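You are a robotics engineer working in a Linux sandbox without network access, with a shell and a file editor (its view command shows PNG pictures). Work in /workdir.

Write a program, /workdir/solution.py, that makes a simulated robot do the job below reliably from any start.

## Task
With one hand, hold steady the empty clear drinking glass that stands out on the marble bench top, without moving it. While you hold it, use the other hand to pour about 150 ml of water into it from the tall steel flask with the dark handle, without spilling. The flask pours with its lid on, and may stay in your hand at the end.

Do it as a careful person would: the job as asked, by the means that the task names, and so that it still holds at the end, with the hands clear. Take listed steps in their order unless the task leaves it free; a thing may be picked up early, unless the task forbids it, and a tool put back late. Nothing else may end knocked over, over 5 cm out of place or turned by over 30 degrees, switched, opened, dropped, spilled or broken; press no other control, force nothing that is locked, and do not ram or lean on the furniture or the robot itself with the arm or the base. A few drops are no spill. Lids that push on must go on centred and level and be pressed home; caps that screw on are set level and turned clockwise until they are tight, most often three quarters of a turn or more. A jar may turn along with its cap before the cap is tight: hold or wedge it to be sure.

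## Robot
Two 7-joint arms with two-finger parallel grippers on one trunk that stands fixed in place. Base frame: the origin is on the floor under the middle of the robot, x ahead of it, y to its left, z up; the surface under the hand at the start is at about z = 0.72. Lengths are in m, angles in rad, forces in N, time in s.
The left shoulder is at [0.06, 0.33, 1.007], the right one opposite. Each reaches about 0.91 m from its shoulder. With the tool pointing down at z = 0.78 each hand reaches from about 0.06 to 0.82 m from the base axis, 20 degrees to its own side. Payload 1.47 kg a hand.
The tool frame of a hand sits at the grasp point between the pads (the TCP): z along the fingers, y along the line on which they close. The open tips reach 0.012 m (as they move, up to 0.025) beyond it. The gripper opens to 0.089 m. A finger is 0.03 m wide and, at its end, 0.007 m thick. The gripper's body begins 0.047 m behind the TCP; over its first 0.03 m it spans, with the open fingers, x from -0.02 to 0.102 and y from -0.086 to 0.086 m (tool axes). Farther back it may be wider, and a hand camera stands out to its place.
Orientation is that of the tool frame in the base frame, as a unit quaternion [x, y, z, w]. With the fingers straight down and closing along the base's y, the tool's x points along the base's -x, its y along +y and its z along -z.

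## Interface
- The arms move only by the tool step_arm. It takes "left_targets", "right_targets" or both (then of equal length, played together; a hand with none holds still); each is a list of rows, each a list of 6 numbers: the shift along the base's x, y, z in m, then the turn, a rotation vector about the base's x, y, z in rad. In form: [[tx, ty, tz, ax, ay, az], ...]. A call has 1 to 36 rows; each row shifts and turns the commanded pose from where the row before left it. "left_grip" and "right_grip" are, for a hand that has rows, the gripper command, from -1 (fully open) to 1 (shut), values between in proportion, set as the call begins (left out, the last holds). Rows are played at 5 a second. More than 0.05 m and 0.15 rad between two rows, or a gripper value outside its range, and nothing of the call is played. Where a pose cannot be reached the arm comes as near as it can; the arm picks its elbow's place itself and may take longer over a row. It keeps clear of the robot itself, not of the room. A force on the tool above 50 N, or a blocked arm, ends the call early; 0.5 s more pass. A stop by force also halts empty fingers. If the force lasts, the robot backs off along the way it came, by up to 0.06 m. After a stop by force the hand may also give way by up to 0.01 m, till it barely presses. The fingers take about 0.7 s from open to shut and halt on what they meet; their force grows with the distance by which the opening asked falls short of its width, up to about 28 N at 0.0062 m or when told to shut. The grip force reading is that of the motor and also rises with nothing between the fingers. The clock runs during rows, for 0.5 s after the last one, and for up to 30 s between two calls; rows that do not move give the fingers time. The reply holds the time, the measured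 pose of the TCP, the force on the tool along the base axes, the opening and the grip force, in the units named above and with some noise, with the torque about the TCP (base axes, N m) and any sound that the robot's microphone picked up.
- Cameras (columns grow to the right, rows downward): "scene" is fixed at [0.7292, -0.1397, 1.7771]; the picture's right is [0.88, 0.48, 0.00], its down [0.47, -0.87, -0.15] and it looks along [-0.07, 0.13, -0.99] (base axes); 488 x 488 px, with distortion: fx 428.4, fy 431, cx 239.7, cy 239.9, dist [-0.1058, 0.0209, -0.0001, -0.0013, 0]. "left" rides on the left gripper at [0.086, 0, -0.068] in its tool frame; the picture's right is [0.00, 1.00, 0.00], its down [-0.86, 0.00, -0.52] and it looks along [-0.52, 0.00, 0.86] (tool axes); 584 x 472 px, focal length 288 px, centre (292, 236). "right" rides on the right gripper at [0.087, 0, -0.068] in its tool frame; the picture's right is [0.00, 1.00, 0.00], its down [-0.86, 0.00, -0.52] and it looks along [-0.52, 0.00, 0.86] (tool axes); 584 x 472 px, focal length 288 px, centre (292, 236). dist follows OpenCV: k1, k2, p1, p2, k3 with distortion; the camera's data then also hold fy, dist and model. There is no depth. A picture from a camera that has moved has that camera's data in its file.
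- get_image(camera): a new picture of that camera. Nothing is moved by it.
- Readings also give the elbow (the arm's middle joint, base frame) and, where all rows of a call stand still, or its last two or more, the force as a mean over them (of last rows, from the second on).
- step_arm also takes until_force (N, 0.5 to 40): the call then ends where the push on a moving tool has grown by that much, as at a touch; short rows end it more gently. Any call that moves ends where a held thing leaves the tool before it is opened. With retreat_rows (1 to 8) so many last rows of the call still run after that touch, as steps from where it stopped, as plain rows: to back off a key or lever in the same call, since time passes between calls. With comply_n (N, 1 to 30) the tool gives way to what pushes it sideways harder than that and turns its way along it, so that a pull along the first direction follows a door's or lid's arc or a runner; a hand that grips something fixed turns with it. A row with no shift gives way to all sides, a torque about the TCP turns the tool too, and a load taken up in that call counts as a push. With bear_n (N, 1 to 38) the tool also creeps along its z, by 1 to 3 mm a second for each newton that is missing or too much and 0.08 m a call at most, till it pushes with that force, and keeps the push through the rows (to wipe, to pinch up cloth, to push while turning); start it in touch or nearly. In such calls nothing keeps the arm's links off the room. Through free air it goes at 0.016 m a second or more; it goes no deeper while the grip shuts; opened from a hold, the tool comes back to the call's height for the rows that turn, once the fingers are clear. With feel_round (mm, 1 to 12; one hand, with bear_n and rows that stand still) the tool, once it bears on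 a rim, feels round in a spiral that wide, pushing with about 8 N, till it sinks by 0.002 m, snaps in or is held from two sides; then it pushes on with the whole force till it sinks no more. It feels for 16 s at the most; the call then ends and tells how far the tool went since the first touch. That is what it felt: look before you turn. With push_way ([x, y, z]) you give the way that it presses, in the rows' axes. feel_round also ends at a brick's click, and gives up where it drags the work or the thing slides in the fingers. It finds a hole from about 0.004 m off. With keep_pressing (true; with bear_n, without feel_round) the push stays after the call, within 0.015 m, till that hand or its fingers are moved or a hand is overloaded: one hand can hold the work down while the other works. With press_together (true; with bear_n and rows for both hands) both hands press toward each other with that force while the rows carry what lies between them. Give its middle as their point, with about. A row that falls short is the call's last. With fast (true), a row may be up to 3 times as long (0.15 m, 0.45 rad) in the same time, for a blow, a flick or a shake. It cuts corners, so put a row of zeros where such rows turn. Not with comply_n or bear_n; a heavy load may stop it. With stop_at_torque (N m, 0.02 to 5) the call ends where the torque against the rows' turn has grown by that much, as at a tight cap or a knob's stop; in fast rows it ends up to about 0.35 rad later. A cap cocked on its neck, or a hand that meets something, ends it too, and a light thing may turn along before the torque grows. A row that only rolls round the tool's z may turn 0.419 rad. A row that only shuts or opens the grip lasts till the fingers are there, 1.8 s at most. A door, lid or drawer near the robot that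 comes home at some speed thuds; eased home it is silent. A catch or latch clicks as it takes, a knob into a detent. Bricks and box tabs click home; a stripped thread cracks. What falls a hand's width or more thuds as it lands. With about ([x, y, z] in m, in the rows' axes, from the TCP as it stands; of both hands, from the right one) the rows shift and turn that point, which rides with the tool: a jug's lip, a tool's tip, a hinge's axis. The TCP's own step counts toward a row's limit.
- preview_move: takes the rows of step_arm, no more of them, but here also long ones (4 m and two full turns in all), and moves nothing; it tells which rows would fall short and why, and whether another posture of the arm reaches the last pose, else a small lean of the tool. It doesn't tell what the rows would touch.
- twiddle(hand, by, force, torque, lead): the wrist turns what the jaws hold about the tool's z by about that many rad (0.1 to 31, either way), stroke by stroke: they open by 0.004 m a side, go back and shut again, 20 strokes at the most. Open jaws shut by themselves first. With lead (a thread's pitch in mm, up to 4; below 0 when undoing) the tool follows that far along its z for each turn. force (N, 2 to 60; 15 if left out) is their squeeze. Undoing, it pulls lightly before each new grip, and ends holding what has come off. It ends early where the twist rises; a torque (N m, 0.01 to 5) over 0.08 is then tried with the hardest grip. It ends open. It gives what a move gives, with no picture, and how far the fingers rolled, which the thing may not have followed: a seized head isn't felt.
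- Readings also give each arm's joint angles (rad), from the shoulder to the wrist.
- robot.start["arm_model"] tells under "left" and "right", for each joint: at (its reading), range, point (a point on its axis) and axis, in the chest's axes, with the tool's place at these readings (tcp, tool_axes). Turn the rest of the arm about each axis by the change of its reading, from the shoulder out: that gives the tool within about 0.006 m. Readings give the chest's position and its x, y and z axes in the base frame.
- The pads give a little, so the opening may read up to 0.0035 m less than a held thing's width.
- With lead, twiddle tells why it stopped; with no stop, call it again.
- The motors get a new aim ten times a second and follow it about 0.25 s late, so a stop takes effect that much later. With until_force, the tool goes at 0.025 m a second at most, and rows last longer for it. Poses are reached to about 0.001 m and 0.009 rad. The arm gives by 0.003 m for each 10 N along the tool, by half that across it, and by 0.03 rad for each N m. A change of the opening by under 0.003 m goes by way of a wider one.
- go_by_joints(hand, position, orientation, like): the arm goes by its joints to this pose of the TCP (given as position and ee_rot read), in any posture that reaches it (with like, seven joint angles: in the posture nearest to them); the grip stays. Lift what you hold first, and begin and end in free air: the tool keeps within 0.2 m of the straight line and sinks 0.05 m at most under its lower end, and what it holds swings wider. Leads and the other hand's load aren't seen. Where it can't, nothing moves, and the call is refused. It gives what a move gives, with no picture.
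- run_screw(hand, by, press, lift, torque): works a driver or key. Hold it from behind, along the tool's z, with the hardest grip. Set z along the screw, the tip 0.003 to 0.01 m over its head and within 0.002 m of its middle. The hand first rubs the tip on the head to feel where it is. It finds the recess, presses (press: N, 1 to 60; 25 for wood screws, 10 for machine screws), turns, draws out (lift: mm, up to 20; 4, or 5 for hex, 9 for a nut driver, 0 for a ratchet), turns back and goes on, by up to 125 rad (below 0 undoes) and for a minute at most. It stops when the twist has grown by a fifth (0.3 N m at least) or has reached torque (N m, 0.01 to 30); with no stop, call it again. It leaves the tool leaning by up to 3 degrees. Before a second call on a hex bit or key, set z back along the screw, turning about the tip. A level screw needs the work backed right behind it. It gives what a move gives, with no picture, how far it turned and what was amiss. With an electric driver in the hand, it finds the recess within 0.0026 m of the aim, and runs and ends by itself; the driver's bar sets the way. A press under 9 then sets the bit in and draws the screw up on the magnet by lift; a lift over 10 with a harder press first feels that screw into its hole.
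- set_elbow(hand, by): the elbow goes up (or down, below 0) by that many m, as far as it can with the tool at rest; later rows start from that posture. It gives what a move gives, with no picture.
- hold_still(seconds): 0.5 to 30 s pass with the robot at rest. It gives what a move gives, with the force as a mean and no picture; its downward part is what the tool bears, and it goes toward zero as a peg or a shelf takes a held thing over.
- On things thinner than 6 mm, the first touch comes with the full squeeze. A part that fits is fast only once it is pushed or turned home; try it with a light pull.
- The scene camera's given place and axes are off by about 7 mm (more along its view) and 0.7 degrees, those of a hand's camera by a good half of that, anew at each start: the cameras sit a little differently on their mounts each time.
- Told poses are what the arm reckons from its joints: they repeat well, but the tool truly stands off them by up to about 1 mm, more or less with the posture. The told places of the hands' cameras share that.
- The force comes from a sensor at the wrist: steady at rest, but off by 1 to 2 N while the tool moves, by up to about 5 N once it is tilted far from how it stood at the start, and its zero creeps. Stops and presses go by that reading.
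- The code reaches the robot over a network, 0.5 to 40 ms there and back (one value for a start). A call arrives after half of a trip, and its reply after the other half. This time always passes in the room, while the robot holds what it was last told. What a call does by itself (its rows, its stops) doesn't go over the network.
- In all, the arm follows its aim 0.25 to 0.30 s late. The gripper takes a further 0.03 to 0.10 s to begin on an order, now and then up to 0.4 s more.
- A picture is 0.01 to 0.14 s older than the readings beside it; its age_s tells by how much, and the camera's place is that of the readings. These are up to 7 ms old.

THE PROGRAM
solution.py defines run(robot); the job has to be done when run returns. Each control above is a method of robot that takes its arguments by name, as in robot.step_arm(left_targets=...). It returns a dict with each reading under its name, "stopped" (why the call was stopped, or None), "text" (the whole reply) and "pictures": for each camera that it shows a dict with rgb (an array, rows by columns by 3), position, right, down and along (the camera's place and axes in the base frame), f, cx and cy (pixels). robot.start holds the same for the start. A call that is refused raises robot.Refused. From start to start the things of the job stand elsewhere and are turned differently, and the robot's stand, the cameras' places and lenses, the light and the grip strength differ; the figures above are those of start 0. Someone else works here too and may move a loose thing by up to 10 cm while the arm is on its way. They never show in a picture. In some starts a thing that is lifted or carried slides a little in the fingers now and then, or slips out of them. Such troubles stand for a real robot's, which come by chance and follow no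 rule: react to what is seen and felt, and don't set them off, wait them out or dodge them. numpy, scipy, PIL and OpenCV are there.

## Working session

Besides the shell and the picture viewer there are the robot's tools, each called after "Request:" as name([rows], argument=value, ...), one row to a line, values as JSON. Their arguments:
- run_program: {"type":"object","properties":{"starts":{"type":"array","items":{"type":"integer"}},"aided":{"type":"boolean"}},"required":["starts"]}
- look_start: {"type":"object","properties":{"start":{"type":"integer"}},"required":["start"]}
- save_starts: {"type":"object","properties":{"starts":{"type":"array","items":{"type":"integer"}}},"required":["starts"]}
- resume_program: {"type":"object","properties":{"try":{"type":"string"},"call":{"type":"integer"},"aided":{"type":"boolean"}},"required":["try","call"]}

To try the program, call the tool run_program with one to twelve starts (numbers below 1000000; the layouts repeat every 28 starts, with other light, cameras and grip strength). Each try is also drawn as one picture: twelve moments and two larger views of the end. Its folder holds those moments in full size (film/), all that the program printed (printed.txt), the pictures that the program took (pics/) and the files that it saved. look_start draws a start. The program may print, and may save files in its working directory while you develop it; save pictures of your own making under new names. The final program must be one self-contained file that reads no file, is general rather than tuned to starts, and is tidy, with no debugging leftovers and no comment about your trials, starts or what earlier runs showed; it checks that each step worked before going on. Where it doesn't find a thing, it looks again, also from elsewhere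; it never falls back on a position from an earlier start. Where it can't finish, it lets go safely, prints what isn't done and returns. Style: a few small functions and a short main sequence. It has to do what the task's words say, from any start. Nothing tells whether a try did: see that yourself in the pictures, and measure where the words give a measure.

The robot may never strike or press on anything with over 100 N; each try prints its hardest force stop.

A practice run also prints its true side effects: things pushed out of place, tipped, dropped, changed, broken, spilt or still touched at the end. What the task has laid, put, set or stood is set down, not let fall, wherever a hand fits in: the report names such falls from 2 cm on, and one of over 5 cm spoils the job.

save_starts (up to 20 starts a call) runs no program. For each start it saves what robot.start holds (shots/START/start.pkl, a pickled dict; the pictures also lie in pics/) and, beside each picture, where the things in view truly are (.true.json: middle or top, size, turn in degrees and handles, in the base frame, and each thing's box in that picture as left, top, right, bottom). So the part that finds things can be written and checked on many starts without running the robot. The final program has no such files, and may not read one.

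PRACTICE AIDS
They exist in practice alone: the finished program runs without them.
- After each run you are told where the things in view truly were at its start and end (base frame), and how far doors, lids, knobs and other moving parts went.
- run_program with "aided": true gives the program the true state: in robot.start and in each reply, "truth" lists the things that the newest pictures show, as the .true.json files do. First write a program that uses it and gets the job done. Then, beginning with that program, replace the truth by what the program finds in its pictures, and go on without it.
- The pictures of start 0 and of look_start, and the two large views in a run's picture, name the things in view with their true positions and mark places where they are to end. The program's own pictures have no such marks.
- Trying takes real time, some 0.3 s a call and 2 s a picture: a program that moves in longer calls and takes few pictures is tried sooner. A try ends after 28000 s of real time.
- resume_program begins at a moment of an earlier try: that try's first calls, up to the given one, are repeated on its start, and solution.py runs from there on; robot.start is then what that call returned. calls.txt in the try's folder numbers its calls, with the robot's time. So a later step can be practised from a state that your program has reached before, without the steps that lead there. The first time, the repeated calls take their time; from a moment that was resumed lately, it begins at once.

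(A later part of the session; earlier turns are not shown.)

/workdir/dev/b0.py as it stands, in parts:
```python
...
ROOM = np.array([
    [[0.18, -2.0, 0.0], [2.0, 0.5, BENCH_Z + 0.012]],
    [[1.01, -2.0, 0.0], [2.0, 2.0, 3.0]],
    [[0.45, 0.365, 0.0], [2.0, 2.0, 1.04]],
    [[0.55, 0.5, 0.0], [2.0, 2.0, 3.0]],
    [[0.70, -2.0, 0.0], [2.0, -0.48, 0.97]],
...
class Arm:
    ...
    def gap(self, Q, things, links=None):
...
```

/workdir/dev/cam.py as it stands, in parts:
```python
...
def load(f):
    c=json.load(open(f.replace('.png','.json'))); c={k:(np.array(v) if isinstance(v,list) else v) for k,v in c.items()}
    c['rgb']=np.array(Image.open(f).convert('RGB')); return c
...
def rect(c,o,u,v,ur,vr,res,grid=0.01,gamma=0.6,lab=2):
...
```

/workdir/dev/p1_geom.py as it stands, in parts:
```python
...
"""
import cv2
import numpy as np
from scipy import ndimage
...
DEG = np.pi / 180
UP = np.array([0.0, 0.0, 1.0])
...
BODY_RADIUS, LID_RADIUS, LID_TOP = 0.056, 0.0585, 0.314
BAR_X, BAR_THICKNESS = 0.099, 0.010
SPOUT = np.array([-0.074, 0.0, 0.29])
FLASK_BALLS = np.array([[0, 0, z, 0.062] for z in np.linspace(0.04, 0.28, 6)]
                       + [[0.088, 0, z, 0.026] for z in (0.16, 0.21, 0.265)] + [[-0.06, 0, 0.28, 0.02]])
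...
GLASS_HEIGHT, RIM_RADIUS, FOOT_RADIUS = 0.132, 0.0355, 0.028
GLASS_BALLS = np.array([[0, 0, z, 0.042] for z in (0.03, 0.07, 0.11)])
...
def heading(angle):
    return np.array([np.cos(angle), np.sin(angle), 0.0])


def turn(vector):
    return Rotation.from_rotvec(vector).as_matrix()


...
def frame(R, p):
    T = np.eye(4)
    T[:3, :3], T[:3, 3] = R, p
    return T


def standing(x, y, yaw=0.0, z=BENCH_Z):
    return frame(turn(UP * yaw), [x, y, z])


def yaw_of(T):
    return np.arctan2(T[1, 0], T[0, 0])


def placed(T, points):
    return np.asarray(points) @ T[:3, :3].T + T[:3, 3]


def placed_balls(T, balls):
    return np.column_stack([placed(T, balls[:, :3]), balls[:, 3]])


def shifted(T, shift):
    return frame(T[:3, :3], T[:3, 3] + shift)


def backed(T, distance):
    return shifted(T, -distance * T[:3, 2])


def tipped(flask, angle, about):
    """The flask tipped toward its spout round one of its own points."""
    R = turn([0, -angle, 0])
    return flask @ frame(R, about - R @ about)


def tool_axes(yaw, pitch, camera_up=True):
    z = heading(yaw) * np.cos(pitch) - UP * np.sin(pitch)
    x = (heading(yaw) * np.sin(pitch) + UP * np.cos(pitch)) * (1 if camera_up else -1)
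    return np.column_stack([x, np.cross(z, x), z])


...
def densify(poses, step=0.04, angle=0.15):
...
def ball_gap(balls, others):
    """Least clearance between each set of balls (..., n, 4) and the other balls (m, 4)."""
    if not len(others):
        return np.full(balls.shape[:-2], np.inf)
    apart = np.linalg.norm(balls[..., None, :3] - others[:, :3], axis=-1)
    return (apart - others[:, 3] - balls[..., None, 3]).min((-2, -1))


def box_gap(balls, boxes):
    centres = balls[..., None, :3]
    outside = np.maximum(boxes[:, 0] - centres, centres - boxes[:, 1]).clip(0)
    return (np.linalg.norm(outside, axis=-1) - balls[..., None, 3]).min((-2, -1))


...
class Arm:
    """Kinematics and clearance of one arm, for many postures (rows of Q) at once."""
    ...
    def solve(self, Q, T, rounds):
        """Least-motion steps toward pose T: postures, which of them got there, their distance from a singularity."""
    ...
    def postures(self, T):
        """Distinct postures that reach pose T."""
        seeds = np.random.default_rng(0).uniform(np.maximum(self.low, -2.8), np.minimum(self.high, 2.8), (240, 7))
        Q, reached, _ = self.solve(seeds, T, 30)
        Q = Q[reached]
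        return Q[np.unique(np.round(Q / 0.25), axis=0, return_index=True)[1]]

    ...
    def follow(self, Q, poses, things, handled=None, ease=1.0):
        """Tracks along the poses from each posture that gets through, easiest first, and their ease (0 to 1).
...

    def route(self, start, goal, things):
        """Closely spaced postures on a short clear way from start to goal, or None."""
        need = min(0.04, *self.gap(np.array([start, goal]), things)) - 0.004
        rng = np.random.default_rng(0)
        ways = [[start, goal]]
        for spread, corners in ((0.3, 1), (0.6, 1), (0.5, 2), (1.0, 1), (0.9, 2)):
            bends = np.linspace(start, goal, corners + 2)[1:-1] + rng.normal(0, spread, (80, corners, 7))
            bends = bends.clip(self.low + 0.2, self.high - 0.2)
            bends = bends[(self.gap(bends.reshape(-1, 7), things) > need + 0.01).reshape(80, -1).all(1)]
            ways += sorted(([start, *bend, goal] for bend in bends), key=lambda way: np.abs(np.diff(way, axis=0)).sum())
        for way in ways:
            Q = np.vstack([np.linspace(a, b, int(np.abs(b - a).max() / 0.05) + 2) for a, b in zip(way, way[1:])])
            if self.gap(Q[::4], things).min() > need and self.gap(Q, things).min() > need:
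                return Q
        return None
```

View /workdir/start0/pics/000_scene.png

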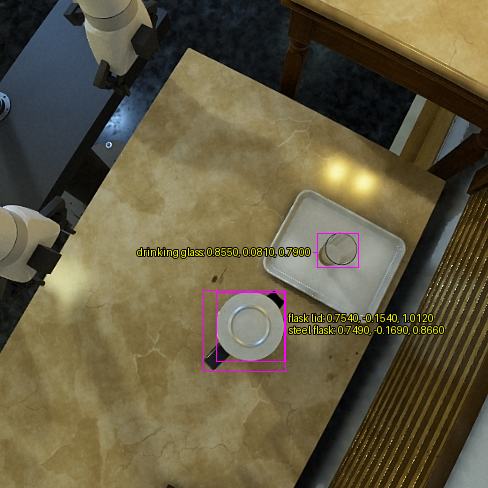

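```bash
cd /workdir; ls runs/007_start0 runs/007_start0/pics runs/006_start0/pics | head -120; cat shots/0/pics/*scene*.true.json | head -80; cat dev/list.py; cat dev/s4.py
```

```text
runs/006_start0/pics:
000_left.json
000_left.png
000_right.json
000_right.png
000_scene.json
000_scene.png
004_left.json
004_left.png
007_left.json
007_left.png
010_scene.json
010_scene.png
011_left.json
011_left.png
017_scene.json
017_scene.png
021_scene.json
021_scene.png
024_scene.json
024_scene.png
025_right.json
025_right.png
028_scene.json
028_scene.png
031_scene.json
031_scene.png
032_left.json
032_left.png
035_left.json
035_left.png
039_left.json
039_left.png
042_left.json
042_left.png
046_left.json
046_left.png
049_left.json
049_left.png
053_left.json
053_left.png
056_left.json
056_left.png
060_left.json
060_left.png
063_left.json
063_left.png
067_left.json
067_left.png
070_left.json
070_left.png
072_left.json
072_left.png
075_scene.json
075_scene.png
079_left.json
079_left.png
080_right.json
080_right.png

runs/007_start0:
calls.txt
film
film.png
pics
printed.txt
solution.py

runs/007_start0/pics:
082_left.json
082_left.png
084_left.json
084_left.png
086_left.json
086_left.png
089_left.json
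089_left.png
092_left.json
092_left.png
094_left.json
094_left.png
097_left.json
097_left.png
099_left.json
099_left.png
102_left.json
102_left.png
105_left.json
105_left.png
107_left.json
107_left.png
109_left.json
109_left.png
113_left.json
113_left.png
115_left.json
115_left.png
117_left.json
117_left.png
119_left.json
119_left.png
120_left.json
120_left.png
124_left.json
124_left.png
127_left.json
127_left.png
129_left.json
129_left.png
{"time_s": 0.0, "things": [{"name": "drinking glass", "centre": [0.855, 0.081, 0.79], "size": [0.071, 0.071, 0.132], "yaw": -90.0, "tilt": 0, "foot_top_z": [0.724, 0.856], "box": [317, 233, 358, 267]}, {"name": "steel flask", "centre": [0.749, -0.169, 0.866], "size": [0.18, 0.114, 0.292], "yaw": -107.0, "tilt": 0, "foot_top_z": [0.72, 1.012], "handles": [[0.725, -0.249, 0.933]], "box": [203, 290, 285, 371]}, {"name": "flask lid", "centre": [0.754, -0.154, 1.012], "size": [0.117, 0.117, 0.044], "yaw": -107.0, "tilt": 0, "foot_top_z": [0.99, 1.034], "box": [216, 292, 284, 361]}]}import json,pickle,numpy as np
from PIL import Image,ImageDraw
for s in range(40):
    t=json.load(open(f'shots/{s}/pics/000_scene.true.json'))['things']
    st=pickle.load(open(f'shots/{s}/start.pkl','rb'))
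    print(s, [(x['name'],x.get('centre'),x.get('yaw'),x.get('size') if s<3 or x.get('size') not in ([0.071, 0.071, 0.132],[0.18, 0.114, 0.292]) else '',x.get('foot_top_z')) for x in t if x['name']!='flask lid'], st['left_position'],st['right_position'],st['pictures']['scene']['position'],st['pictures']['scene']['rgb'].shape, st['chest position'])
for k in range(2):
    im=Image.new('RGB',(488*4,488*4))
    for i in range(16):
        s=k*16+i
        p=Image.open(f'shots/{s}/pics/000_scene.png'); ImageDraw.Draw(p).text((5,5),str(s),fill='red',font_size=24)
        im.paste(p,(488*(i%4),488*(i//4)))
    im.save(f'dev/sheet{k}.png')
from b0 import *
import pickle
st=pickle.load(open('../shots/0/start.pkl','rb')); R=Arm(st,'right'); L=Arm(st,'left')
F=flask_frame([.754,-.154],D(-107)); g=np.array([.855,.081]); G=grip(1,0,True); phi=D(95)
path=[backed(F@G,0.15),F@G,lean(F,D(25))@G,shifted(lean(F,D(25))@G,[0,0,0.03]),pour(g,phi,D(45),0.10,0.12)@G,pour(g,phi,D(60),0.03,0.02)@G]
Q=np.array([[1.972,1.864,-1.475,2.613,-0.288,-0.389,2.128]])
for T in densify(path): Q=R.solve(Q,T,4)[0]
print(Q,'actual [ 0.841  1.822 -2.129  1.281 -0.41  -0.553  1.449]')
Q=np.array([[ 0.841,1.822,-2.129,1.281,-0.41,-0.553,1.449]])
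for T in densify([path[-1],pour(g,phi,D(70),0,0.01)@G,pour(g,phi,D(82),0,0.01)@G]): Q=R.solve(Q,T,4)[0]
print(Q,'actual [0.888, 1.691, -2.11, 1.079, -0.775, -0.436, 1.339]')
from cam import *
c=load('../runs/006_start0/pics/075_scene.png'); im=cv2.resize(c['rgb'],None,fx=2,fy=2,interpolation=cv2.INTER_CUBIC)
for A,q in((R,[0.888, 1.691, -2.11, 1.079, -0.775, -0.436, 1.339]),(L,[0.143, 1.187, 0.072, 1.155, -0.74, -0.29, -2.616])):
    C,r=A.balls(np.array([q]))
    for p,rr in zip(C[0],r):
        u=project(c,p)*2; cv2.circle(im,tuple(u.astype(int)),int(2*rr*c['f']/((p-c['position'])@c['along'])),(255,0,0),1)
c2=load('../runs/003_start0/pics/011_right.png')
c2=load('../runs/003_start0/pics/016_left.png'); im2=cv2.resize(c2['rgb'],None,fx=4,fy=4,interpolation=cv2.INTER_CUBIC)
C,r=R.balls(np.array([[-0.698, 0.782, 0.36, 1.587, 1.456, 1.581, -2.318]]))
for p,rr in zip(C[0],r):
    u=project(c2,p)*4; cv2.circle(im2,tuple(u.astype(int)),max(0,int(4*rr*c2['f']/((p-c2['position'])@c2['along']))),(255,0,0),1)
Image.fromarray(np.hstack([im[:700,100:800],im2[250:950,-700:]])).save('m.png')
c=load('../shots/17/pics/000_scene.png'); d=ray(c,[153*488/483,77])[0]; print('pole',c['position']+d*(0.74-c['position'][2])/d[2])
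```

```bash
cd /workdir/dev; cat > p2_plan.py <<'EOF'


# ---------------------------------------------------------------- planning

FRONT_EDGE, MIDDLE = np.array([-0.052, 0.0, 0.0]), np.array([0.0, 0.0, 0.15])
CARRY_TILT = 20 * DEG  # tipped this far, the flask hangs firmly in the fingers
FIRST_TILT, LAST_TILT = 55 * DEG, 95 * DEG  # the range of tilts with the spout over the glass
STANDOFF = 0.14
TRAY_HALF = np.array([0.16, 0.125])
GOOD_EASE = 0.7

Station = namedtuple("Station", "hold posture balls way postures ease")
Fetch = namedtuple("Fetch", "ease station posture sweep")
Shift = namedtuple("Shift", "ease hand grasp posture target sweep")


def handle_grasp(side, height, pitch=0.0):
    """The tool in the flask's frame, coming from one side with a finger through the loop."""
    return backed(frame(tool_axes(side * 90 * DEG, pitch), [BAR_X, 0, height]), 0.013 + 0.02 * pitch)


def glass_grasp(yaw):
    """The tool in the glass's frame; its camera hangs below it and sees the water from the side."""
    return backed(frame(tool_axes(yaw, 25 * DEG, camera_up=False), [0, 0, 0.093]), 0.010)


POUR_GRASP = handle_grasp(1, 0.21)
TURN_GRASPS = [(hand, handle_grasp(side, 0.23, pitch * DEG)) for pitch in (0, 15)
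               for hand, side in (("right", -1), ("right", 1), ("left", -1), ("left", 1))]


def approach(pose):
    return densify([backed(pose, STANDOFF), pose], step=0.05)


def lifting(flask):
    """Poses of the flask as it is leant on its front edge and then raised."""
    leaning = tipped(flask, CARRY_TILT / 2, FRONT_EDGE)
    return densify([flask, leaning], angle=0.09) + [shifted(tipped(leaning, CARRY_TILT / 2, MIDDLE), 0.04 * UP)]


def landing(flask):
    """Poses of the flask as it is lowered onto its front edge and then stood up."""
    leaning = [tipped(flask, part * CARRY_TILT, FRONT_EDGE) for part in np.linspace(1, 0, 5)]
    return [shifted(leaning[0], 0.04 * UP)] + leaning


def pouring(glass, way, tilt):
    """Pose of the flask with its spout just over the glass and pointing along the heading `way`."""
    R = turn(UP * (way + np.pi)) @ turn([0, -tilt, 0])
    height = GLASS_HEIGHT + 0.021 + 0.1 * max(0, 72 * DEG - tilt)
    return frame(R, glass[:3, 3] + height * UP - 0.009 * heading(way) - R @ SPOUT)


def waiting(glass, way):
    """Pose of the flask beside the glass, before and after pouring."""
    return shifted(pouring(glass, way, 40 * DEG), 0.03 * UP - 0.11 * heading(way))


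def swung(A, B, sweep):
    """Poses of the flask from A to B, turning by `sweep` about the vertical and never leaning sideways."""
    tilt = tilt_of(B) - tilt_of(A)
    a, b = placed(A, MIDDLE), placed(B, MIDDLE)
    poses = []
    for part in np.linspace(0, 1, int(max(np.linalg.norm(b - a) / 0.05, abs(sweep) / 0.17, abs(tilt) / 0.17)) + 2):
        R = turn(UP * sweep * part) @ A[:3, :3] @ turn([0, -tilt * part, 0])
        poses.append(frame(R, a + (b - a) * part - R @ MIDDLE))
    return poses


def carry(arm, Q, flasks, grasp, things, ease):
    """Arm.follow for a hand that takes the flask through these poses."""
    balls = [placed_balls(flask, FLASK_BALLS) for flask in flasks]
    ease = np.minimum(ease, ball_gap(np.array(balls), things).min() / 0.02)
    return arm.follow(Q, [flask @ grasp for flask in flasks], things, balls, ease)


def reach(arm, Q, poses, things, handled, ease=1.0):
    """Arm.follow for an empty hand near a thing that stands still."""
    return arm.follow(Q, poses, things, [handled] * len(poses), ease)


def pour_station(right, glass, way, hold, posture, balls, ease):
    """The postures, at the waiting pose, from which the right arm can pour past the left one."""
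    things = np.vstack([balls, placed_balls(glass, GLASS_BALLS[:2])])
    flasks = densify([pouring(glass, way, LAST_TILT), pouring(glass, way, FIRST_TILT), waiting(glass, way)])
    tracks, eases = right.follow(right.postures(flasks[0] @ POUR_GRASP), [f @ POUR_GRASP for f in flasks], things,
                                 [placed_balls(f, FLASK_BALLS) for f in flasks], ease)
    return Station(hold, posture, balls, way, tracks[:, -1], eases) if len(tracks) else None


def plan_stations(arms, glass):
    """Ways for both arms to stand at the glass, easiest first."""
    left, holds, stations = arms["left"], {}, []
    for yaw in range(-60, 16, 15):
        poses = approach(glass @ glass_grasp(yaw * DEG))
        holds[yaw] = reach(left, left.postures(poses[0]), poses, (), placed_balls(glass, GLASS_BALLS))
    for way, yaw in ((90, -15), (90, -30), (105, 0), (105, -15), (75, -30), (90, 0), (75, -15), (105, 15),
                     (75, -45), (60, -45), (60, -30), (120, 15), (120, 0), (45, -60)):
        tracks, ease = holds[yaw]
        if len(tracks):
            track = tracks[np.argmax(ease + 0.3 * left.balls(tracks[:, -1])[:, 2:6, 1].mean(1))]  # elbow out
            stations.append(pour_station(arms["right"], glass, way * DEG, glass_grasp(yaw * DEG), track[0],
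                                         left.balls(track[-1:])[0], ease[0]))
    return sorted(filter(None, stations), key=lambda station: -min(station.ease[0], GOOD_EASE))


def best_of(plans):
    """The first plan that is easy enough, else the easiest, else None."""
    best = None
    for plan in plans:
        if plan and (best is None or plan.ease > best.ease):
            best = plan
            if best.ease >= GOOD_EASE:
                break
    return best


def plan_fetch(right, station, flask, glass):
    """How the right hand takes the flask to this station, found by tracing the way back from there."""
    things = np.vstack([station.balls, placed_balls(glass, GLASS_BALLS)])
    rising, beside = lifting(flask), waiting(glass, station.way)
    sweep = wrapped(yaw_of(beside) - yaw_of(flask))
    flasks = rising + swung(rising[-1], beside, sweep)[1:]
    tracks, ease = carry(right, station.postures, flasks[::-1], POUR_GRASP, things, station.ease)
    tracks, ease = reach(right, tracks[:, -1], approach(flask @ POUR_GRASP)[::-1], things,
                         placed_balls(flask, FLASK_BALLS), ease) if len(tracks) else ((), ())
    return Fetch(ease[0], station, tracks[0, -1], sweep) if len(tracks) else None


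def free_places(flask, tray):
    """Poses in which the flask could be stood on the bench, clear of the tray; the nearest first."""
    spots = [(x, y) for x in (0.42, 0.5, 0.58, 0.66, 0.74) for y in (-0.12, -0.2, -0.28, -0.36, -0.44)
             if np.linalg.norm((np.abs((x, y) - tray) - TRAY_HALF).clip(0)) > BODY_RADIUS + 0.025]
    places = [standing(x, y, yaw * DEG) for x, y in spots for yaw in range(-180, 180, 15)]
    return sorted(places, key=lambda place: abs(wrapped(yaw_of(place) - yaw_of(flask)))
                  + 2 * np.linalg.norm(place[:3, 3] - flask[:3, 3]))


def plan_shifts(arms, flask, things, targets):
    """Plans for standing the flask at each target that a hand can take it to; targets come with an ease of their own."""
    rising, pickups = lifting(flask), []
    for hand, grasp in TURN_GRASPS:
        arm, poses = arms[hand], approach(flask @ grasp)
        tracks, ease = reach(arm, arm.postures(poses[0]), poses, things, placed_balls(flask, FLASK_BALLS))
        if len(tracks):
            tracks, ease = carry(arm, tracks[:, -1], rising, grasp, things, ease)
            if len(tracks):
                pickups.append((hand, grasp, tracks[:12, -1], ease[:12]))
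    for target, target_ease in targets if pickups else ():
        sinking, least = landing(target), wrapped(yaw_of(target) - yaw_of(flask))
        for (hand, grasp, Q, ease), sweep in product(pickups, (least, least - np.sign(least) * 2 * np.pi)):
            if abs(sweep) > 220 * DEG:
                continue
            arm, flasks = arms[hand], swung(rising[-1], sinking[0], sweep) + sinking[1:]
            tracks, ease = carry(arm, Q, flasks, grasp, things, np.minimum(ease, target_ease))
            if len(tracks):
                ends, ease = reach(arm, tracks[:, -1], approach(target @ grasp)[::-1], things,
                                   placed_balls(target, FLASK_BALLS), ease)
                if len(ends):
                    way_back = ([f @ grasp for f in rising + flasks] + [target @ grasp])[::-1] + approach(flask @ grasp)[::-1]
                    yield Shift(ease[0], hand, grasp, arm.traced(ends[0, 0], way_back), target, sweep)
EOF
python - <<'EOF'
import re
s=open('/workdir/dev/p1_geom.py').read()
s=s.replace('import cv2\n','from collections import namedtuple\nfrom itertools import product\n\nimport cv2\n')
s=s.replace('''def yaw_of(T):
    return np.arctan2(T[1, 0], T[0, 0])
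''','''def yaw_of(T):
    return np.arctan2(-T[0, 1], T[1, 1])


def tilt_of(flask):
    return np.arctan2(flask[2, 0], flask[2, 2])


def wrapped(angle):
    return (angle + np.pi) % (2 * np.pi) - np.pi
''')
s=s.replace('''    def route(self''','''    def traced(self, q, poses):
        """The posture that q turns into along the poses."""
        for T in poses:
            q = self.solve(q[None], T, 3)[0][0]
        return q

    def route(self''')
open('/workdir/dev/p1_geom.py','w').write(s)
EOF
cat p1_geom.py p2_plan.py > lib.py
cat > t2.py <<'EOF'
from lib import *
import pickle,json,time,sys
np.set_printoptions(precision=2,suppress=True,linewidth=220)
def layout(s):
    st=pickle.load(open(f'../shots/{s}/start.pkl','rb'))
    T={t['name']:t for t in json.load(open(f'../shots/{s}/pics/000_scene.true.json'))['things']}
    return st,standing(*T['flask lid']['centre'][:2],T['steel flask']['yaw']*DEG),standing(*T['drinking glass']['centre'][:2],0,0.724)
if __name__=='__main__':
  for s in range(28):
    st,F,G=layout(s); arms={h:Arm(st,h) for h in('left','right')}
    if s==0: print(arms['right'].low,arms['right'].high,arms['left'].low,arms['left'].high)
    t=time.time(); S=plan_stations(arms,G); t1=time.time()
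    f=best_of(plan_fetch(arms['right'],x,F,G) for x in S); t2=time.time()
    print(s,F[:2,3],round(yaw_of(F)/DEG),G[:2,3],'st',' '.join(f"{x.way/DEG:.0f}/{np.arctan2(x.hold[1,2],x.hold[0,2])/DEG:.0f}:{x.ease[0]:.1f}" for x in S[:7]),f'{t1-t:.1f}s', 'fetch',f and (round(f.ease,2),round(f.station.way/DEG)),f'{t2-t1:.1f}s',flush=True)
EOF
OMP_NUM_THREADS=1 python t2.py
```

```text
[-3.05 -2.02 -3.05 -0.05 -3.05 -1.66 -3.05] [3.05 2.06 3.05 3.16 3.05 3.11 3.05] [-3.05 -2.02 -3.05 -0.05 -3.05 -1.66 -3.05] [3.05 2.06 3.05 3.16 3.05 3.11 3.05]
0 [ 0.75 -0.15] -107 [0.85 0.08] st 90/-15:0.9 90/-30:0.9 105/0:0.7 105/-15:0.7 90/0:0.9 105/15:0.6 75/-15:0.6 0.6s fetch (np.float64(0.9), 90) 0.0s
1 [ 0.62 -0.19] 31 [0.74 0.04] st 90/-15:0.9 90/-30:0.9 105/0:0.9 105/-15:0.9 75/-30:0.9 90/0:0.9 75/-15:0.9 0.8s fetch None 0.1s
2 [ 0.77 -0.17] -148 [0.79 0.13] st 90/-15:0.9 105/0:0.9 105/-15:0.9 90/0:0.9 105/15:0.9 120/0:0.9 120/15:0.5 0.6s fetch (np.float64(0.07), 90) 0.2s
3 [ 0.68 -0.25] -64 [0.69 0.01] st 90/-15:0.9 90/-30:0.9 105/0:0.9 105/-15:0.9 90/0:0.9 75/-15:0.9 105/15:0.9 0.7s fetch (np.float64(0.86), 105) 0.1s
4 [ 0.68 -0.28] -177 [0.51 0.08] st 120/0:0.9 90/-15:0.7 120/15:0.6 105/-15:0.6 105/0:0.5 60/-45:0.4 75/-45:0.2 0.7s fetch None 0.2s
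5 [ 0.55 -0.13] -6 [0.55 0.08] st 90/-15:0.8 105/-15:0.7 120/15:0.7 120/0:0.9 105/0:0.7 90/0:0.5 90/-30:0.5 0.8s fetch None 0.1s
6 [ 0.63 -0.18] 114 [0.64 0.08] st 105/0:0.9 105/-15:0.9 105/15:0.9 120/15:0.9 120/0:0.9 90/-15:0.7 90/-30:0.7 0.7s fetch None 0.2s
7 [ 0.67 -0.23] -72 [0.74 0.07] st 90/-15:0.9 90/-30:0.9 105/0:0.9 105/-15:0.9 90/0:0.9 105/15:0.9 120/0:0.9 0.6s fetch (np.float64(0.75), 105) 0.1s
8 [ 0.68 -0.31] 128 [ 0.74 -0.07] st 90/-15:0.9 90/-30:0.9 105/0:0.9 105/-15:0.9 90/0:0.9 75/-15:0.9 105/15:0.9 0.8s fetch None 0.2s
9 [ 0.78 -0.27] 55 [0.61 0.03] st 105/0:0.8 105/-15:0.9 75/-30:0.9 75/-15:0.9 75/-45:0.9 120/15:0.9 120/0:0.9 0.7s fetch None 0.1s
10 [ 0.56 -0.33] 44 [0.54 0.08] st 90/-15:0.8 105/-15:0.7 120/0:0.9 120/15:0.7 75/-45:0.7 105/0:0.6 90/0:0.6 0.7s fetch None 0.1s
11 [ 0.62 -0.16] 156 [0.72 0.08] st 90/-15:0.9 90/-30:0.9 105/0:0.9 105/-15:0.9 75/-30:0.9 90/0:0.9 105/15:0.9 0.6s fetch None 0.1sTraceback (most recent call last):
  File "/workdir/dev/t2.py", line 10, in <module>
    st,F,G=layout(s); arms={h:Arm(st,h) for h in('left','right')}
           ~~~~~~^^^
  File "/workdir/dev/t2.py", line 7, in layout
    return st,standing(*T['flask lid']['centre'][:2],T['steel flask']['yaw']*DEG),standing(*T['drinking glass']['centre'][:2],0,0.724)
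                        ~^^^^^^^^^^^^^
KeyError: 'flask lid'
```

```bash
cd /workdir/dev; python - <<'EOF'
s=open('p2_plan.py').read()
a=s.index('def pour_station'); 
s=s[:a]+'''def plan_holds(left, glass):
    """Ways for the left hand to hold the glass, each with a direction to pour from; the preferred first."""
    tracks = {}
    for yaw in range(-60, 16, 15):
        poses = approach(glass @ glass_grasp(yaw * DEG))
        tracks[yaw] = reach(left, left.postures(poses[0]), poses, (), placed_balls(glass, GLASS_BALLS))
    for way, yaw in ((90, -15), (90, -30), (105, 0), (105, -15), (75, -30), (90, 0), (75, -15), (105, 15),
                     (75, -45), (60, -45), (60, -30), (120, 15), (120, 0), (45, -60)):
        found, ease = tracks[yaw]
        if len(found):
            balls = left.balls(found[:, -1])
            best = np.argmax(ease.clip(0, GOOD_EASE) + 0.3 * balls[:, 2:6, 1].mean(1))  # with the elbow out
            yield Station(glass_grasp(yaw * DEG), found[best, 0], balls[best], way * DEG, ease[best])


def pour_tracks(right, Q, glass, station, backward=False):
    """Arm.follow from the waiting pose to the steepest tilt, past the left hand."""
    flasks = densify([waiting(glass, station.way)] + [pouring(glass, station.way, tilt) for tilt in (FIRST_TILT, LAST_TILT)])
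    flasks = flasks[::-1] if backward else flasks
    Q = right.postures(flasks[0] @ POUR_GRASP) if backward else Q
    return carry(right, Q, flasks, POUR_GRASP, station.balls, station.ease)


def plan_stations(arms, glass):
    """Stations at the glass, each with the right arm's postures at the waiting pose and their ease; easiest first."""
    stations = [(station, *pour_tracks(arms["right"], None, glass, station, backward=True))
                for station in plan_holds(arms["left"], glass)]
    stations = [(station, tracks[:, -1], ease) for station, tracks, ease in stations if len(tracks)]
    return sorted(stations, key=lambda entry: -min(entry[2][0], GOOD_EASE))


def best_of(plans):
    """The first plan that is easy enough, else the easiest, else None."""
    best = None
    for plan in plans:
        if best is None or plan.ease > best.ease:
            best = plan
            if best.ease >= GOOD_EASE:
                break
    return best


def plan_fetches(right, stations, flask, glass, things):
    """Plans for taking the flask to a station, found by tracing the way back from there."""
    rising = lifting(flask)
    for station, Q, ease in stations:
        beside = waiting(glass, station.way)
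        flasks = rising + swung(rising[-1], beside, wrapped(yaw_of(beside) - yaw_of(flask)))[1:]
        tracks, ease = carry(right, Q, flasks[::-1], POUR_GRASP, things, ease)
        if len(tracks):
            tracks, ease = reach(right, tracks[:, -1], approach(flask @ POUR_GRASP)[::-1], things,
                                 placed_balls(flask, FLASK_BALLS), ease)
            if len(tracks):
                yield Fetch(ease[0], station, tracks[0, -1])


def free_places(flask, tray):
    """Poses in which the flask could be stood on the bench, clear of the tray; the nearest first."""
    spots = [(x, y) for x in (0.42, 0.5, 0.58, 0.66, 0.74) for y in (-0.12, -0.2, -0.28, -0.36, -0.44)
             if np.linalg.norm((np.abs((x, y) - tray) - TRAY_HALF).clip(0)) > BODY_RADIUS + 0.025]
    places = [standing(x, y, yaw * DEG) for x, y in spots for yaw in range(-180, 180, 15)]
    return sorted(places, key=lambda place: abs(wrapped(yaw_of(place) - yaw_of(flask)))
                  + 2 * np.linalg.norm(place[:3, 3] - flask[:3, 3]))


def plan_pickups(arms, flask, things):
    """Each grasp with which a hand can lift the flask: the hand, the grasp, postures once lifted, their ease."""
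    for hand, grasp in TURN_GRASPS:
        arm, poses = arms[hand], approach(flask @ grasp)
        tracks, ease = reach(arm, arm.postures(poses[0]), poses, things[hand], placed_balls(flask, FLASK_BALLS))
        if len(tracks):
            tracks, ease = carry(arm, tracks[:, -1], lifting(flask), grasp, things[hand], ease)
            if len(tracks):
                yield hand, grasp, tracks[:, -1], ease


def plan_landings(arm, Q, ease, flask, grasp, target, things):
    """Ways to stand the lifted flask at the target and let go: their ease, first posture and turn."""
    sinking, least = landing(target), wrapped(yaw_of(target) - yaw_of(flask))
    for sweep in (least, least - np.copysign(2 * np.pi, least)):
        if abs(sweep) < 220 * DEG:
            tracks, eases = carry(arm, Q, swung(flask, sinking[0], sweep) + sinking[1:], grasp, things, ease)
            for track, eased in list(zip(tracks, eases))[:3]:
                _, eased = reach(arm, track[-1:], approach(target @ grasp)[::-1], things,
                                 placed_balls(target, FLASK_BALLS), eased)
                if len(eased):
                    yield eased[0], track[0], sweep


def plan_shifts(arms, flask, things, targets):
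    """Plans for standing the flask at each of the targets."""
    pickups, rising = list(plan_pickups(arms, flask, things)), lifting(flask)
    for target, (hand, grasp, Q, ease) in product(targets, pickups):
        arm = arms[hand]
        for eased, q, sweep in plan_landings(arm, Q, ease, rising[-1], grasp, target, things[hand]):
            way_back = [pose @ grasp for pose in rising[::-1]] + approach(flask @ grasp)[::-1]
            yield Shift(eased, hand, grasp, arm.traced(q, way_back), target, sweep)
'''
s=s.replace('Station = namedtuple("Station", "hold posture balls way postures ease")','Station = namedtuple("Station", "hold posture balls way ease")').replace('"ease station posture sweep"','"ease station posture"')
open('p2_plan.py','w').write(s)
EOF
cat p1_geom.py p2_plan.py > lib.py
cat > t2.py <<'EOF'
from lib import *
import pickle,json,time,sys
np.set_printoptions(precision=2,suppress=True,linewidth=220)
def layout(s):
    st=pickle.load(open(f'../shots/{s}/start.pkl','rb'))
    T={t['name']:t for t in json.load(open(f'../shots/{s}/pics/000_scene.true.json'))['things']}
    y=T['steel flask']['yaw']*DEG
    return st,standing(*(np.array(T['steel flask']['centre'])-0.016*heading(y))[:2],y),standing(*T['drinking glass']['centre'][:2],0,0.724)
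def fs(F): return f'({F[0,3]:.2f},{F[1,3]:.2f},{yaw_of(F)/DEG:.0f})'
if __name__=='__main__':
  for s in range(28):
    st,F,G=layout(s); arms={h:Arm(st,h) for h in('left','right')}
    gb=placed_balls(G,GLASS_BALLS)
    t=time.time(); S=plan_stations(arms,G); t1=time.time()
    f=best_of(plan_fetches(arms['right'],S,F,G,gb)); t2=time.time()
    print(s,fs(F),G[:2,3], 'fetch',f and f'{f.ease:.2f} {f.station.way/DEG:.0f}',f'{t2-t1:.1f}s',end=' ')
    if not f or f.ease<0.4:
        P=list(plan_pickups(arms,F,{'left':gb,'right':gb}))
        print('pick',[(h[0],int(np.sign(g[1,2])),int(g[2,2]<-0.1),round(float(e[0]),1)) for h,g,Q,e in P],end=' ')
        t=time.time(); best=None;n=0
        for target in free_places(F,G[:2,3]+(0.011,0.007)):
            n+=1
            l=[(e,h,sw) for h,g,Q,ee in P for e,q,sw in plan_landings(arms[h],Q,ee,lifting(F)[-1],g,target,gb)]
            if not l: continue
            f=best_of(plan_fetches(arms['right'],S[:4],target,G,gb))
            if not f: continue
            e=min(max(l)[0],f.ease)
            if best is None or e>best[0]: best=(e,max(l),fs(target))
            if e>0.6: break
        print(n,best and f'{best[0]:.2f} {best[1][1]} {best[1][2]/DEG:.0f} {best[2]}',f'{time.time()-t:.1f}s',end='')
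    print(flush=True)
EOF
OMP_NUM_THREADS=1 timeout 550 python t2.py
```

```text
0 (0.75,-0.15,-107) [0.85 0.08] fetch 0.75 90 0.0s 
1 (0.62,-0.19,31) [0.74 0.04] fetch None 0.1s pick [('r', -1, 0, 1.0), ('l', -1, 0, 0.9), ('r', -1, 1, 1.0), ('l', -1, 1, 1.0)] 122 0.61 left -46 (0.50,-0.12,-15) 19.9s
2 (0.77,-0.17,-148) [0.79 0.13] fetch 0.87 90 0.0s 
3 (0.68,-0.25,-64) [0.69 0.01] fetch 0.76 105 0.1s 
4 (0.68,-0.29,-177) [0.51 0.08] fetch 0.54 60 0.3s 
5 (0.55,-0.13,-6) [0.55 0.08] fetch None 0.2s pick [('l', -1, 0, 1.0), ('r', 1, 1, 1.0), ('l', -1, 1, 1.0)] 98 0.65 right -39 (0.66,-0.12,-45) 8.4s
6 (0.63,-0.18,114) [0.64 0.08] fetch None 0.2s pick [('r', -1, 0, 0.3), ('l', -1, 0, 1.0), ('r', -1, 1, 0.6), ('l', -1, 1, 1.0)] 600 0.59 right 21 (0.42,-0.44,135) 68.3s
7 (0.67,-0.23,-72) [0.74 0.07] fetch 0.75 105 0.1s 
8 (0.68,-0.31,128) [ 0.74 -0.07] fetch None 0.2s pick [('r', -1, 0, 1.0), ('r', -1, 1, 1.0)] 50 0.61 right 7 (0.42,-0.44,135) 5.8s
9 (0.78,-0.27,55) [0.61 0.03] fetch None 0.1s pick [('r', -1, 0, 1.0), ('r', -1, 1, 1.0)] 265 0.74 right 80 (0.42,-0.44,135) 21.6s
10 (0.56,-0.33,44) [0.54 0.08] fetch None 0.1s pick [('r', -1, 0, 1.0), ('l', -1, 0, 1.0), ('r', -1, 1, 1.0), ('l', -1, 1, 1.0)] 207 0.70 left -59 (0.42,-0.20,-15) 24.8s
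11 (0.62,-0.16,156) [0.72 0.08] fetch None 0.2s pick [('r', -1, 0, 1.0), ('l', 1, 0, 1.0), ('r', -1, 1, 1.0), ('l', 1, 1, 0.8)] 39 0.74 right 9 (0.58,-0.36,165) 6.8s
12 (0.82,-0.17,55) [0.72 0.08] fetch None 0.1s pick [('l', -1, 1, 0.4)] 600 0.39 left -85 (0.42,-0.20,-30) 13.3s
13 (0.62,-0.27,-133) [ 0.74 -0.04] fetch 0.83 90 0.0s 
14 (0.61,-0.24,55) [0.61 0.03] fetch None 0.1s pick [('r', -1, 0, 1.0), ('l', -1, 0, 1.0), ('r', -1, 1, 1.0), ('l', -1, 1, 1.0)] 238 0.76 left -85 (0.42,-0.20,-30) 30.2s
15 (0.60,-0.15,-53) [0.78 0.08] fetch 0.78 105 0.1s 
16 (0.69,-0.24,41) [0.69 0.04] fetch None 0.1s pick [('r', -1, 0, 1.0), ('l', -1, 0, 0.9), ('r', -1, 1, 1.0), ('l', -1, 1, 1.0)] 187 0.62 left -56 (0.42,-0.20,-15) 21.2s
17 (0.72,-0.22,-71) [0.8  0.08] fetch 0.75 105 0.1s 
18 (0.62,-0.29,-176) [0.57 0.08] fetch 0.77 90 0.0s 
19 (0.61,-0.25,-87) [0.77 0.03] fetch 0.34 120 0.2s pick [('r', 1, 0, 0.3), ('r', 1, 1, 0.6)] 528 0.59 right -3 (0.66,-0.36,-90) 32.3s
20 (0.82,-0.13,116) [0.62 0.13] fetch None 0.1s pick [('r', -1, 0, 1.0), ('r', -1, 1, 1.0)] 139 0.71 right 19 (0.42,-0.44,135) 14.3s
21 (0.66,-0.33,-74) [ 0.74 -0.12] fetch 0.02 75 0.1s pick [('r', 1, 0, 0.0), ('r', 1, 1, 0.2)] 384 0.16 right -1 (0.58,-0.36,-75) 29.2s
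22 (0.67,-0.29,154) [0.69 0.06] fetch None 0.2s pick [('r', -1, 0, 1.0), ('r', -1, 1, 1.0)] 28 0.66 right 26 (0.66,-0.28,-180) 3.7s
23 (0.76,-0.13,171) [0.6  0.08] fetch None 0.2s pick [('r', -1, 0, 0.5), ('r', -1, 1, 1.0)] 19 0.69 right 9 (0.58,-0.20,-180) 2.2s
24 (0.64,-0.32,-74) [0.67 0.03] fetch 0.66 120 0.1s 
25 (0.64,-0.21,137) [0.69 0.06] fetch None 0.2s pick [('r', -1, 0, 1.0), ('r', -1, 1, 1.0)] 75 0.60 right 28 (0.58,-0.36,165) 10.6s
26 (0.64,-0.26,-64) [0.78 0.08] fetch 0.77 105 0.1s 
27 (0.73,-0.24,114) [0.78 0.03] fetch None 0.2s pick [('r', -1, 0, 1.0), ('r', -1, 1, 1.0)] 118 0.60 right 21 (0.42,-0.44,135) 12.3s
```

```bash
cd /workdir/dev; cat > t3.py <<'EOF'
from t2 import *
def parts(A,q,things,handled):
    Q=q[None]; balls=A.balls(Q); hand, upper = balls[:, A.LINKS:, None], balls[:, None, :5]
    folded = (np.linalg.norm(hand[..., :3] - upper[..., :3], axis=3) - hand[..., 3] - upper[..., 3]).min()
    bx=[box_gap(balls,ROOM[i:i+1])[0] for i in range(len(ROOM))]
    return f"box{np.argmin(bx)} {min(bx):.3f} col {ball_gap(balls[:,6:],A.column)[0]:.3f} fold {folded:.3f} th {ball_gap(balls,things)[0]:.3f} hd {ball_gap(balls[:,:12],handled)[0]:.3f} stop{np.argmin(np.minimum(q-A.low,A.high-q))} {np.minimum(q-A.low,A.high-q).min():.2f} ag {A.solve(Q,np.eye(4),0)[2][0]:.3f}"
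for s in (19,21,5):
    st,F,G=layout(s); arms={h:Arm(st,h) for h in('left','right')}; A=arms['right']
    gb=placed_balls(G,GLASS_BALLS); fb=placed_balls(F,FLASK_BALLS)
    for pitch in (0,15):
      for d in (0,0.07,0.14):
        T=backed(F@handle_grasp(1,0.21,pitch*DEG),d)
        Q=A.postures(T); tr,e=A.follow(Q,[T],gb,[fb])
        if len(tr): print(s,pitch,d,len(Q),len(tr),round(e[0],2),tr[0,0],parts(A,tr[0,0],gb,fb))
        elif len(Q):
            g=A.gap(Q,gb,fb); k=np.argmax(g); print(s,pitch,d,len(Q),'none',Q[k],parts(A,Q[k],gb,fb))
        else: print(s,pitch,d,'unreachable')
print(st['arm_model']['right'])
EOF
OMP_NUM_THREADS=1 timeout 550 python t3.py
```

```text
19 0 0 64 58 1.0 [-1.28  1.58  1.28  2.57 -0.3  -1.26 -1.42] box0 0.099 col 0.130 fold 0.164 th 0.329 hd 0.129 stop5 0.40 ag 0.109
19 0 0.07 40 32 0.85 [ 1.69 -1.64 -1.92  2.8  -0.36 -1.32 -1.52] box9 0.100 col 0.068 fold 0.156 th 0.369 hd 0.194 stop5 0.34 ag 0.091
19 0 0.14 34 25 0.63 [-2.31  1.54  1.27  2.91  2.69  0.56  1.76] box9 0.101 col 0.037 fold 0.256 th 0.415 hd 0.260 stop3 0.25 ag 0.088
19 15 0 69 59 1.0 [-1.17  0.85  1.19  2.63  0.05 -1.14 -0.81] box4 0.109 col 0.126 fold 0.178 th 0.333 hd 0.126 stop5 0.52 ag 0.098
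19 15 0.07 64 58 0.82 [-1.46  1.46  1.61  2.83  0.32 -1.3  -1.54] box4 0.167 col 0.063 fold 0.158 th 0.376 hd 0.189 stop3 0.33 ag 0.089
19 15 0.14 59 43 0.62 [ 0.81 -1.31 -1.41  2.91 -2.78  0.51  1.55] box9 0.191 col 0.042 fold 0.251 th 0.425 hd 0.254 stop3 0.25 ag 0.086
21 0 0 67 54 0.02 [ 1.05  2.   -1.44  2.31 -2.74  1.53 -1.37] box4 0.001 col 0.185 fold 0.259 th 0.235 hd 0.129 stop1 0.06 ag 0.137
21 0 0.07 53 41 1.0 [-1.74  1.55  1.21  2.48 -0.69 -0.53 -1.09] box5 0.039 col 0.136 fold 0.231 th 0.277 hd 0.194 stop1 0.51 ag 0.081
21 0 0.14 60 48 1.0 [-2.09  1.65  1.23  2.68 -0.54 -0.35 -1.36] box5 0.061 col 0.091 fold 0.246 th 0.327 hd 0.260 stop1 0.40 ag 0.090
21 15 0 70 56 0.16 [ 1.    1.52 -1.55  2.34  2.86  1.6  -1.63] box4 0.005 col 0.185 fold 0.256 th 0.240 hd 0.126 stop4 0.19 ag 0.142
21 15 0.07 70 54 1.0 [-2.11 -1.18  1.54  2.51  2.58  1.64 -1.9 ] box5 0.039 col 0.132 fold 0.252 th 0.286 hd 0.189 stop4 0.47 ag 0.125
21 15 0.14 66 48 1.0 [-2.11 -1.25  1.4   2.68  2.5   1.85 -1.88] box5 0.061 col 0.087 fold 0.234 th 0.340 hd 0.254 stop3 0.48 ag 0.111
5 0 0 60 50 1.0 [-2.51 -1.08  2.08  1.74  2.24  2.2  -2.25] box4 0.057 col 0.287 fold 0.180 th 0.200 hd 0.088 stop0 0.55 ag 0.125
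5 0 0.07 34 26 1.0 [-2.65 -1.11  2.06  1.7   2.17  2.31 -2.28] box4 0.033 col 0.293 fold 0.159 th 0.264 hd 0.120 stop0 0.40 ag 0.123
5 0 0.14 31 none [ 0.46  2.06 -1.74  1.64 -2.38  2.54 -1.24] box5 -0.014 col 0.305 fold 0.113 th 0.291 hd 0.122 stop1 0.00 ag 0.114
5 15 0 64 51 1.0 [-2.38 -1.07  1.89  1.75  2.1   2.1  -2.2 ] box4 0.063 col 0.282 fold 0.190 th 0.206 hd 0.091 stop0 0.67 ag 0.124
5 15 0.07 62 28 1.0 [-2.52 -1.07  1.85  1.72  2.03  2.22 -2.22] box4 0.045 col 0.288 fold 0.168 th 0.273 hd 0.130 stop0 0.54 ag 0.121
5 15 0.14 37 30 0.92 [ 0.45  1.04 -1.27  1.63  1.94  2.29 -2.25] box5 0.028 col 0.302 fold 0.153 th 0.341 hd 0.142 stop6 0.80 ag 0.115
{'at': [1.18543, -0.59952, -0.48258, 2.09317, -0.26477, 1.59349, -2.37033], 'range': [[-3.05433, 3.05433], [-2.02458, 2.05949], [-3.05433, 3.05433], [-0.05236, 3.15905], [-3.05433, 3.05433], [-1.65806, 3.10669], [-3.05433, 3.05433]], 'point': [[0.06, -0.33, 0.0], [0.06, -0.33, 0.0], [-0.0021, -0.4832, 0.2419], [0.0349, -0.4568, 0.2681], [0.2934, -0.2337, 0.3502], [0.2934, -0.2337, 0.3502], [0.3477, -0.1808, 0.2531]], 'axis': [[0.0, 0.0, 1.0], [-0.9267, 0.3758, 0.0], [-0.2121, -0.5229, 0.8256], [-0.6769, 0.688, 0.2619], [0.7167, 0.6971, 0.0213], [-0.6972, 0.7169, 0.0003], [-0.0012, -0.0008, -1.0]], 'slides': [False, False, False, False, False, False, False], 'tcp': [0.3475, -0.1809, 0.1033], 'tool_axes': [[-1.0, -0.0003, 0.0012], [-0.0003, 1.0, -0.0008], [-0.0012, -0.0008, -1.0]]}
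```

```bash
cd /workdir/dev; python - <<'EOF'
from cam import *
ims=[]
for s in (21,8,24,10):
    c=load(f'../shots/{s}/pics/000_scene.png')
    ims.append(rect(c,[0,0,0.72],[0,-1,0],[1,0,0],(-0.5,0.9),(0.1,1.1),0.002,grid=0.1,lab=1))
Image.fromarray(np.vstack([np.hstack(ims[:2]),np.hstack(ims[2:])])).save('m.png')
EOF
```

```text
(no output)
```

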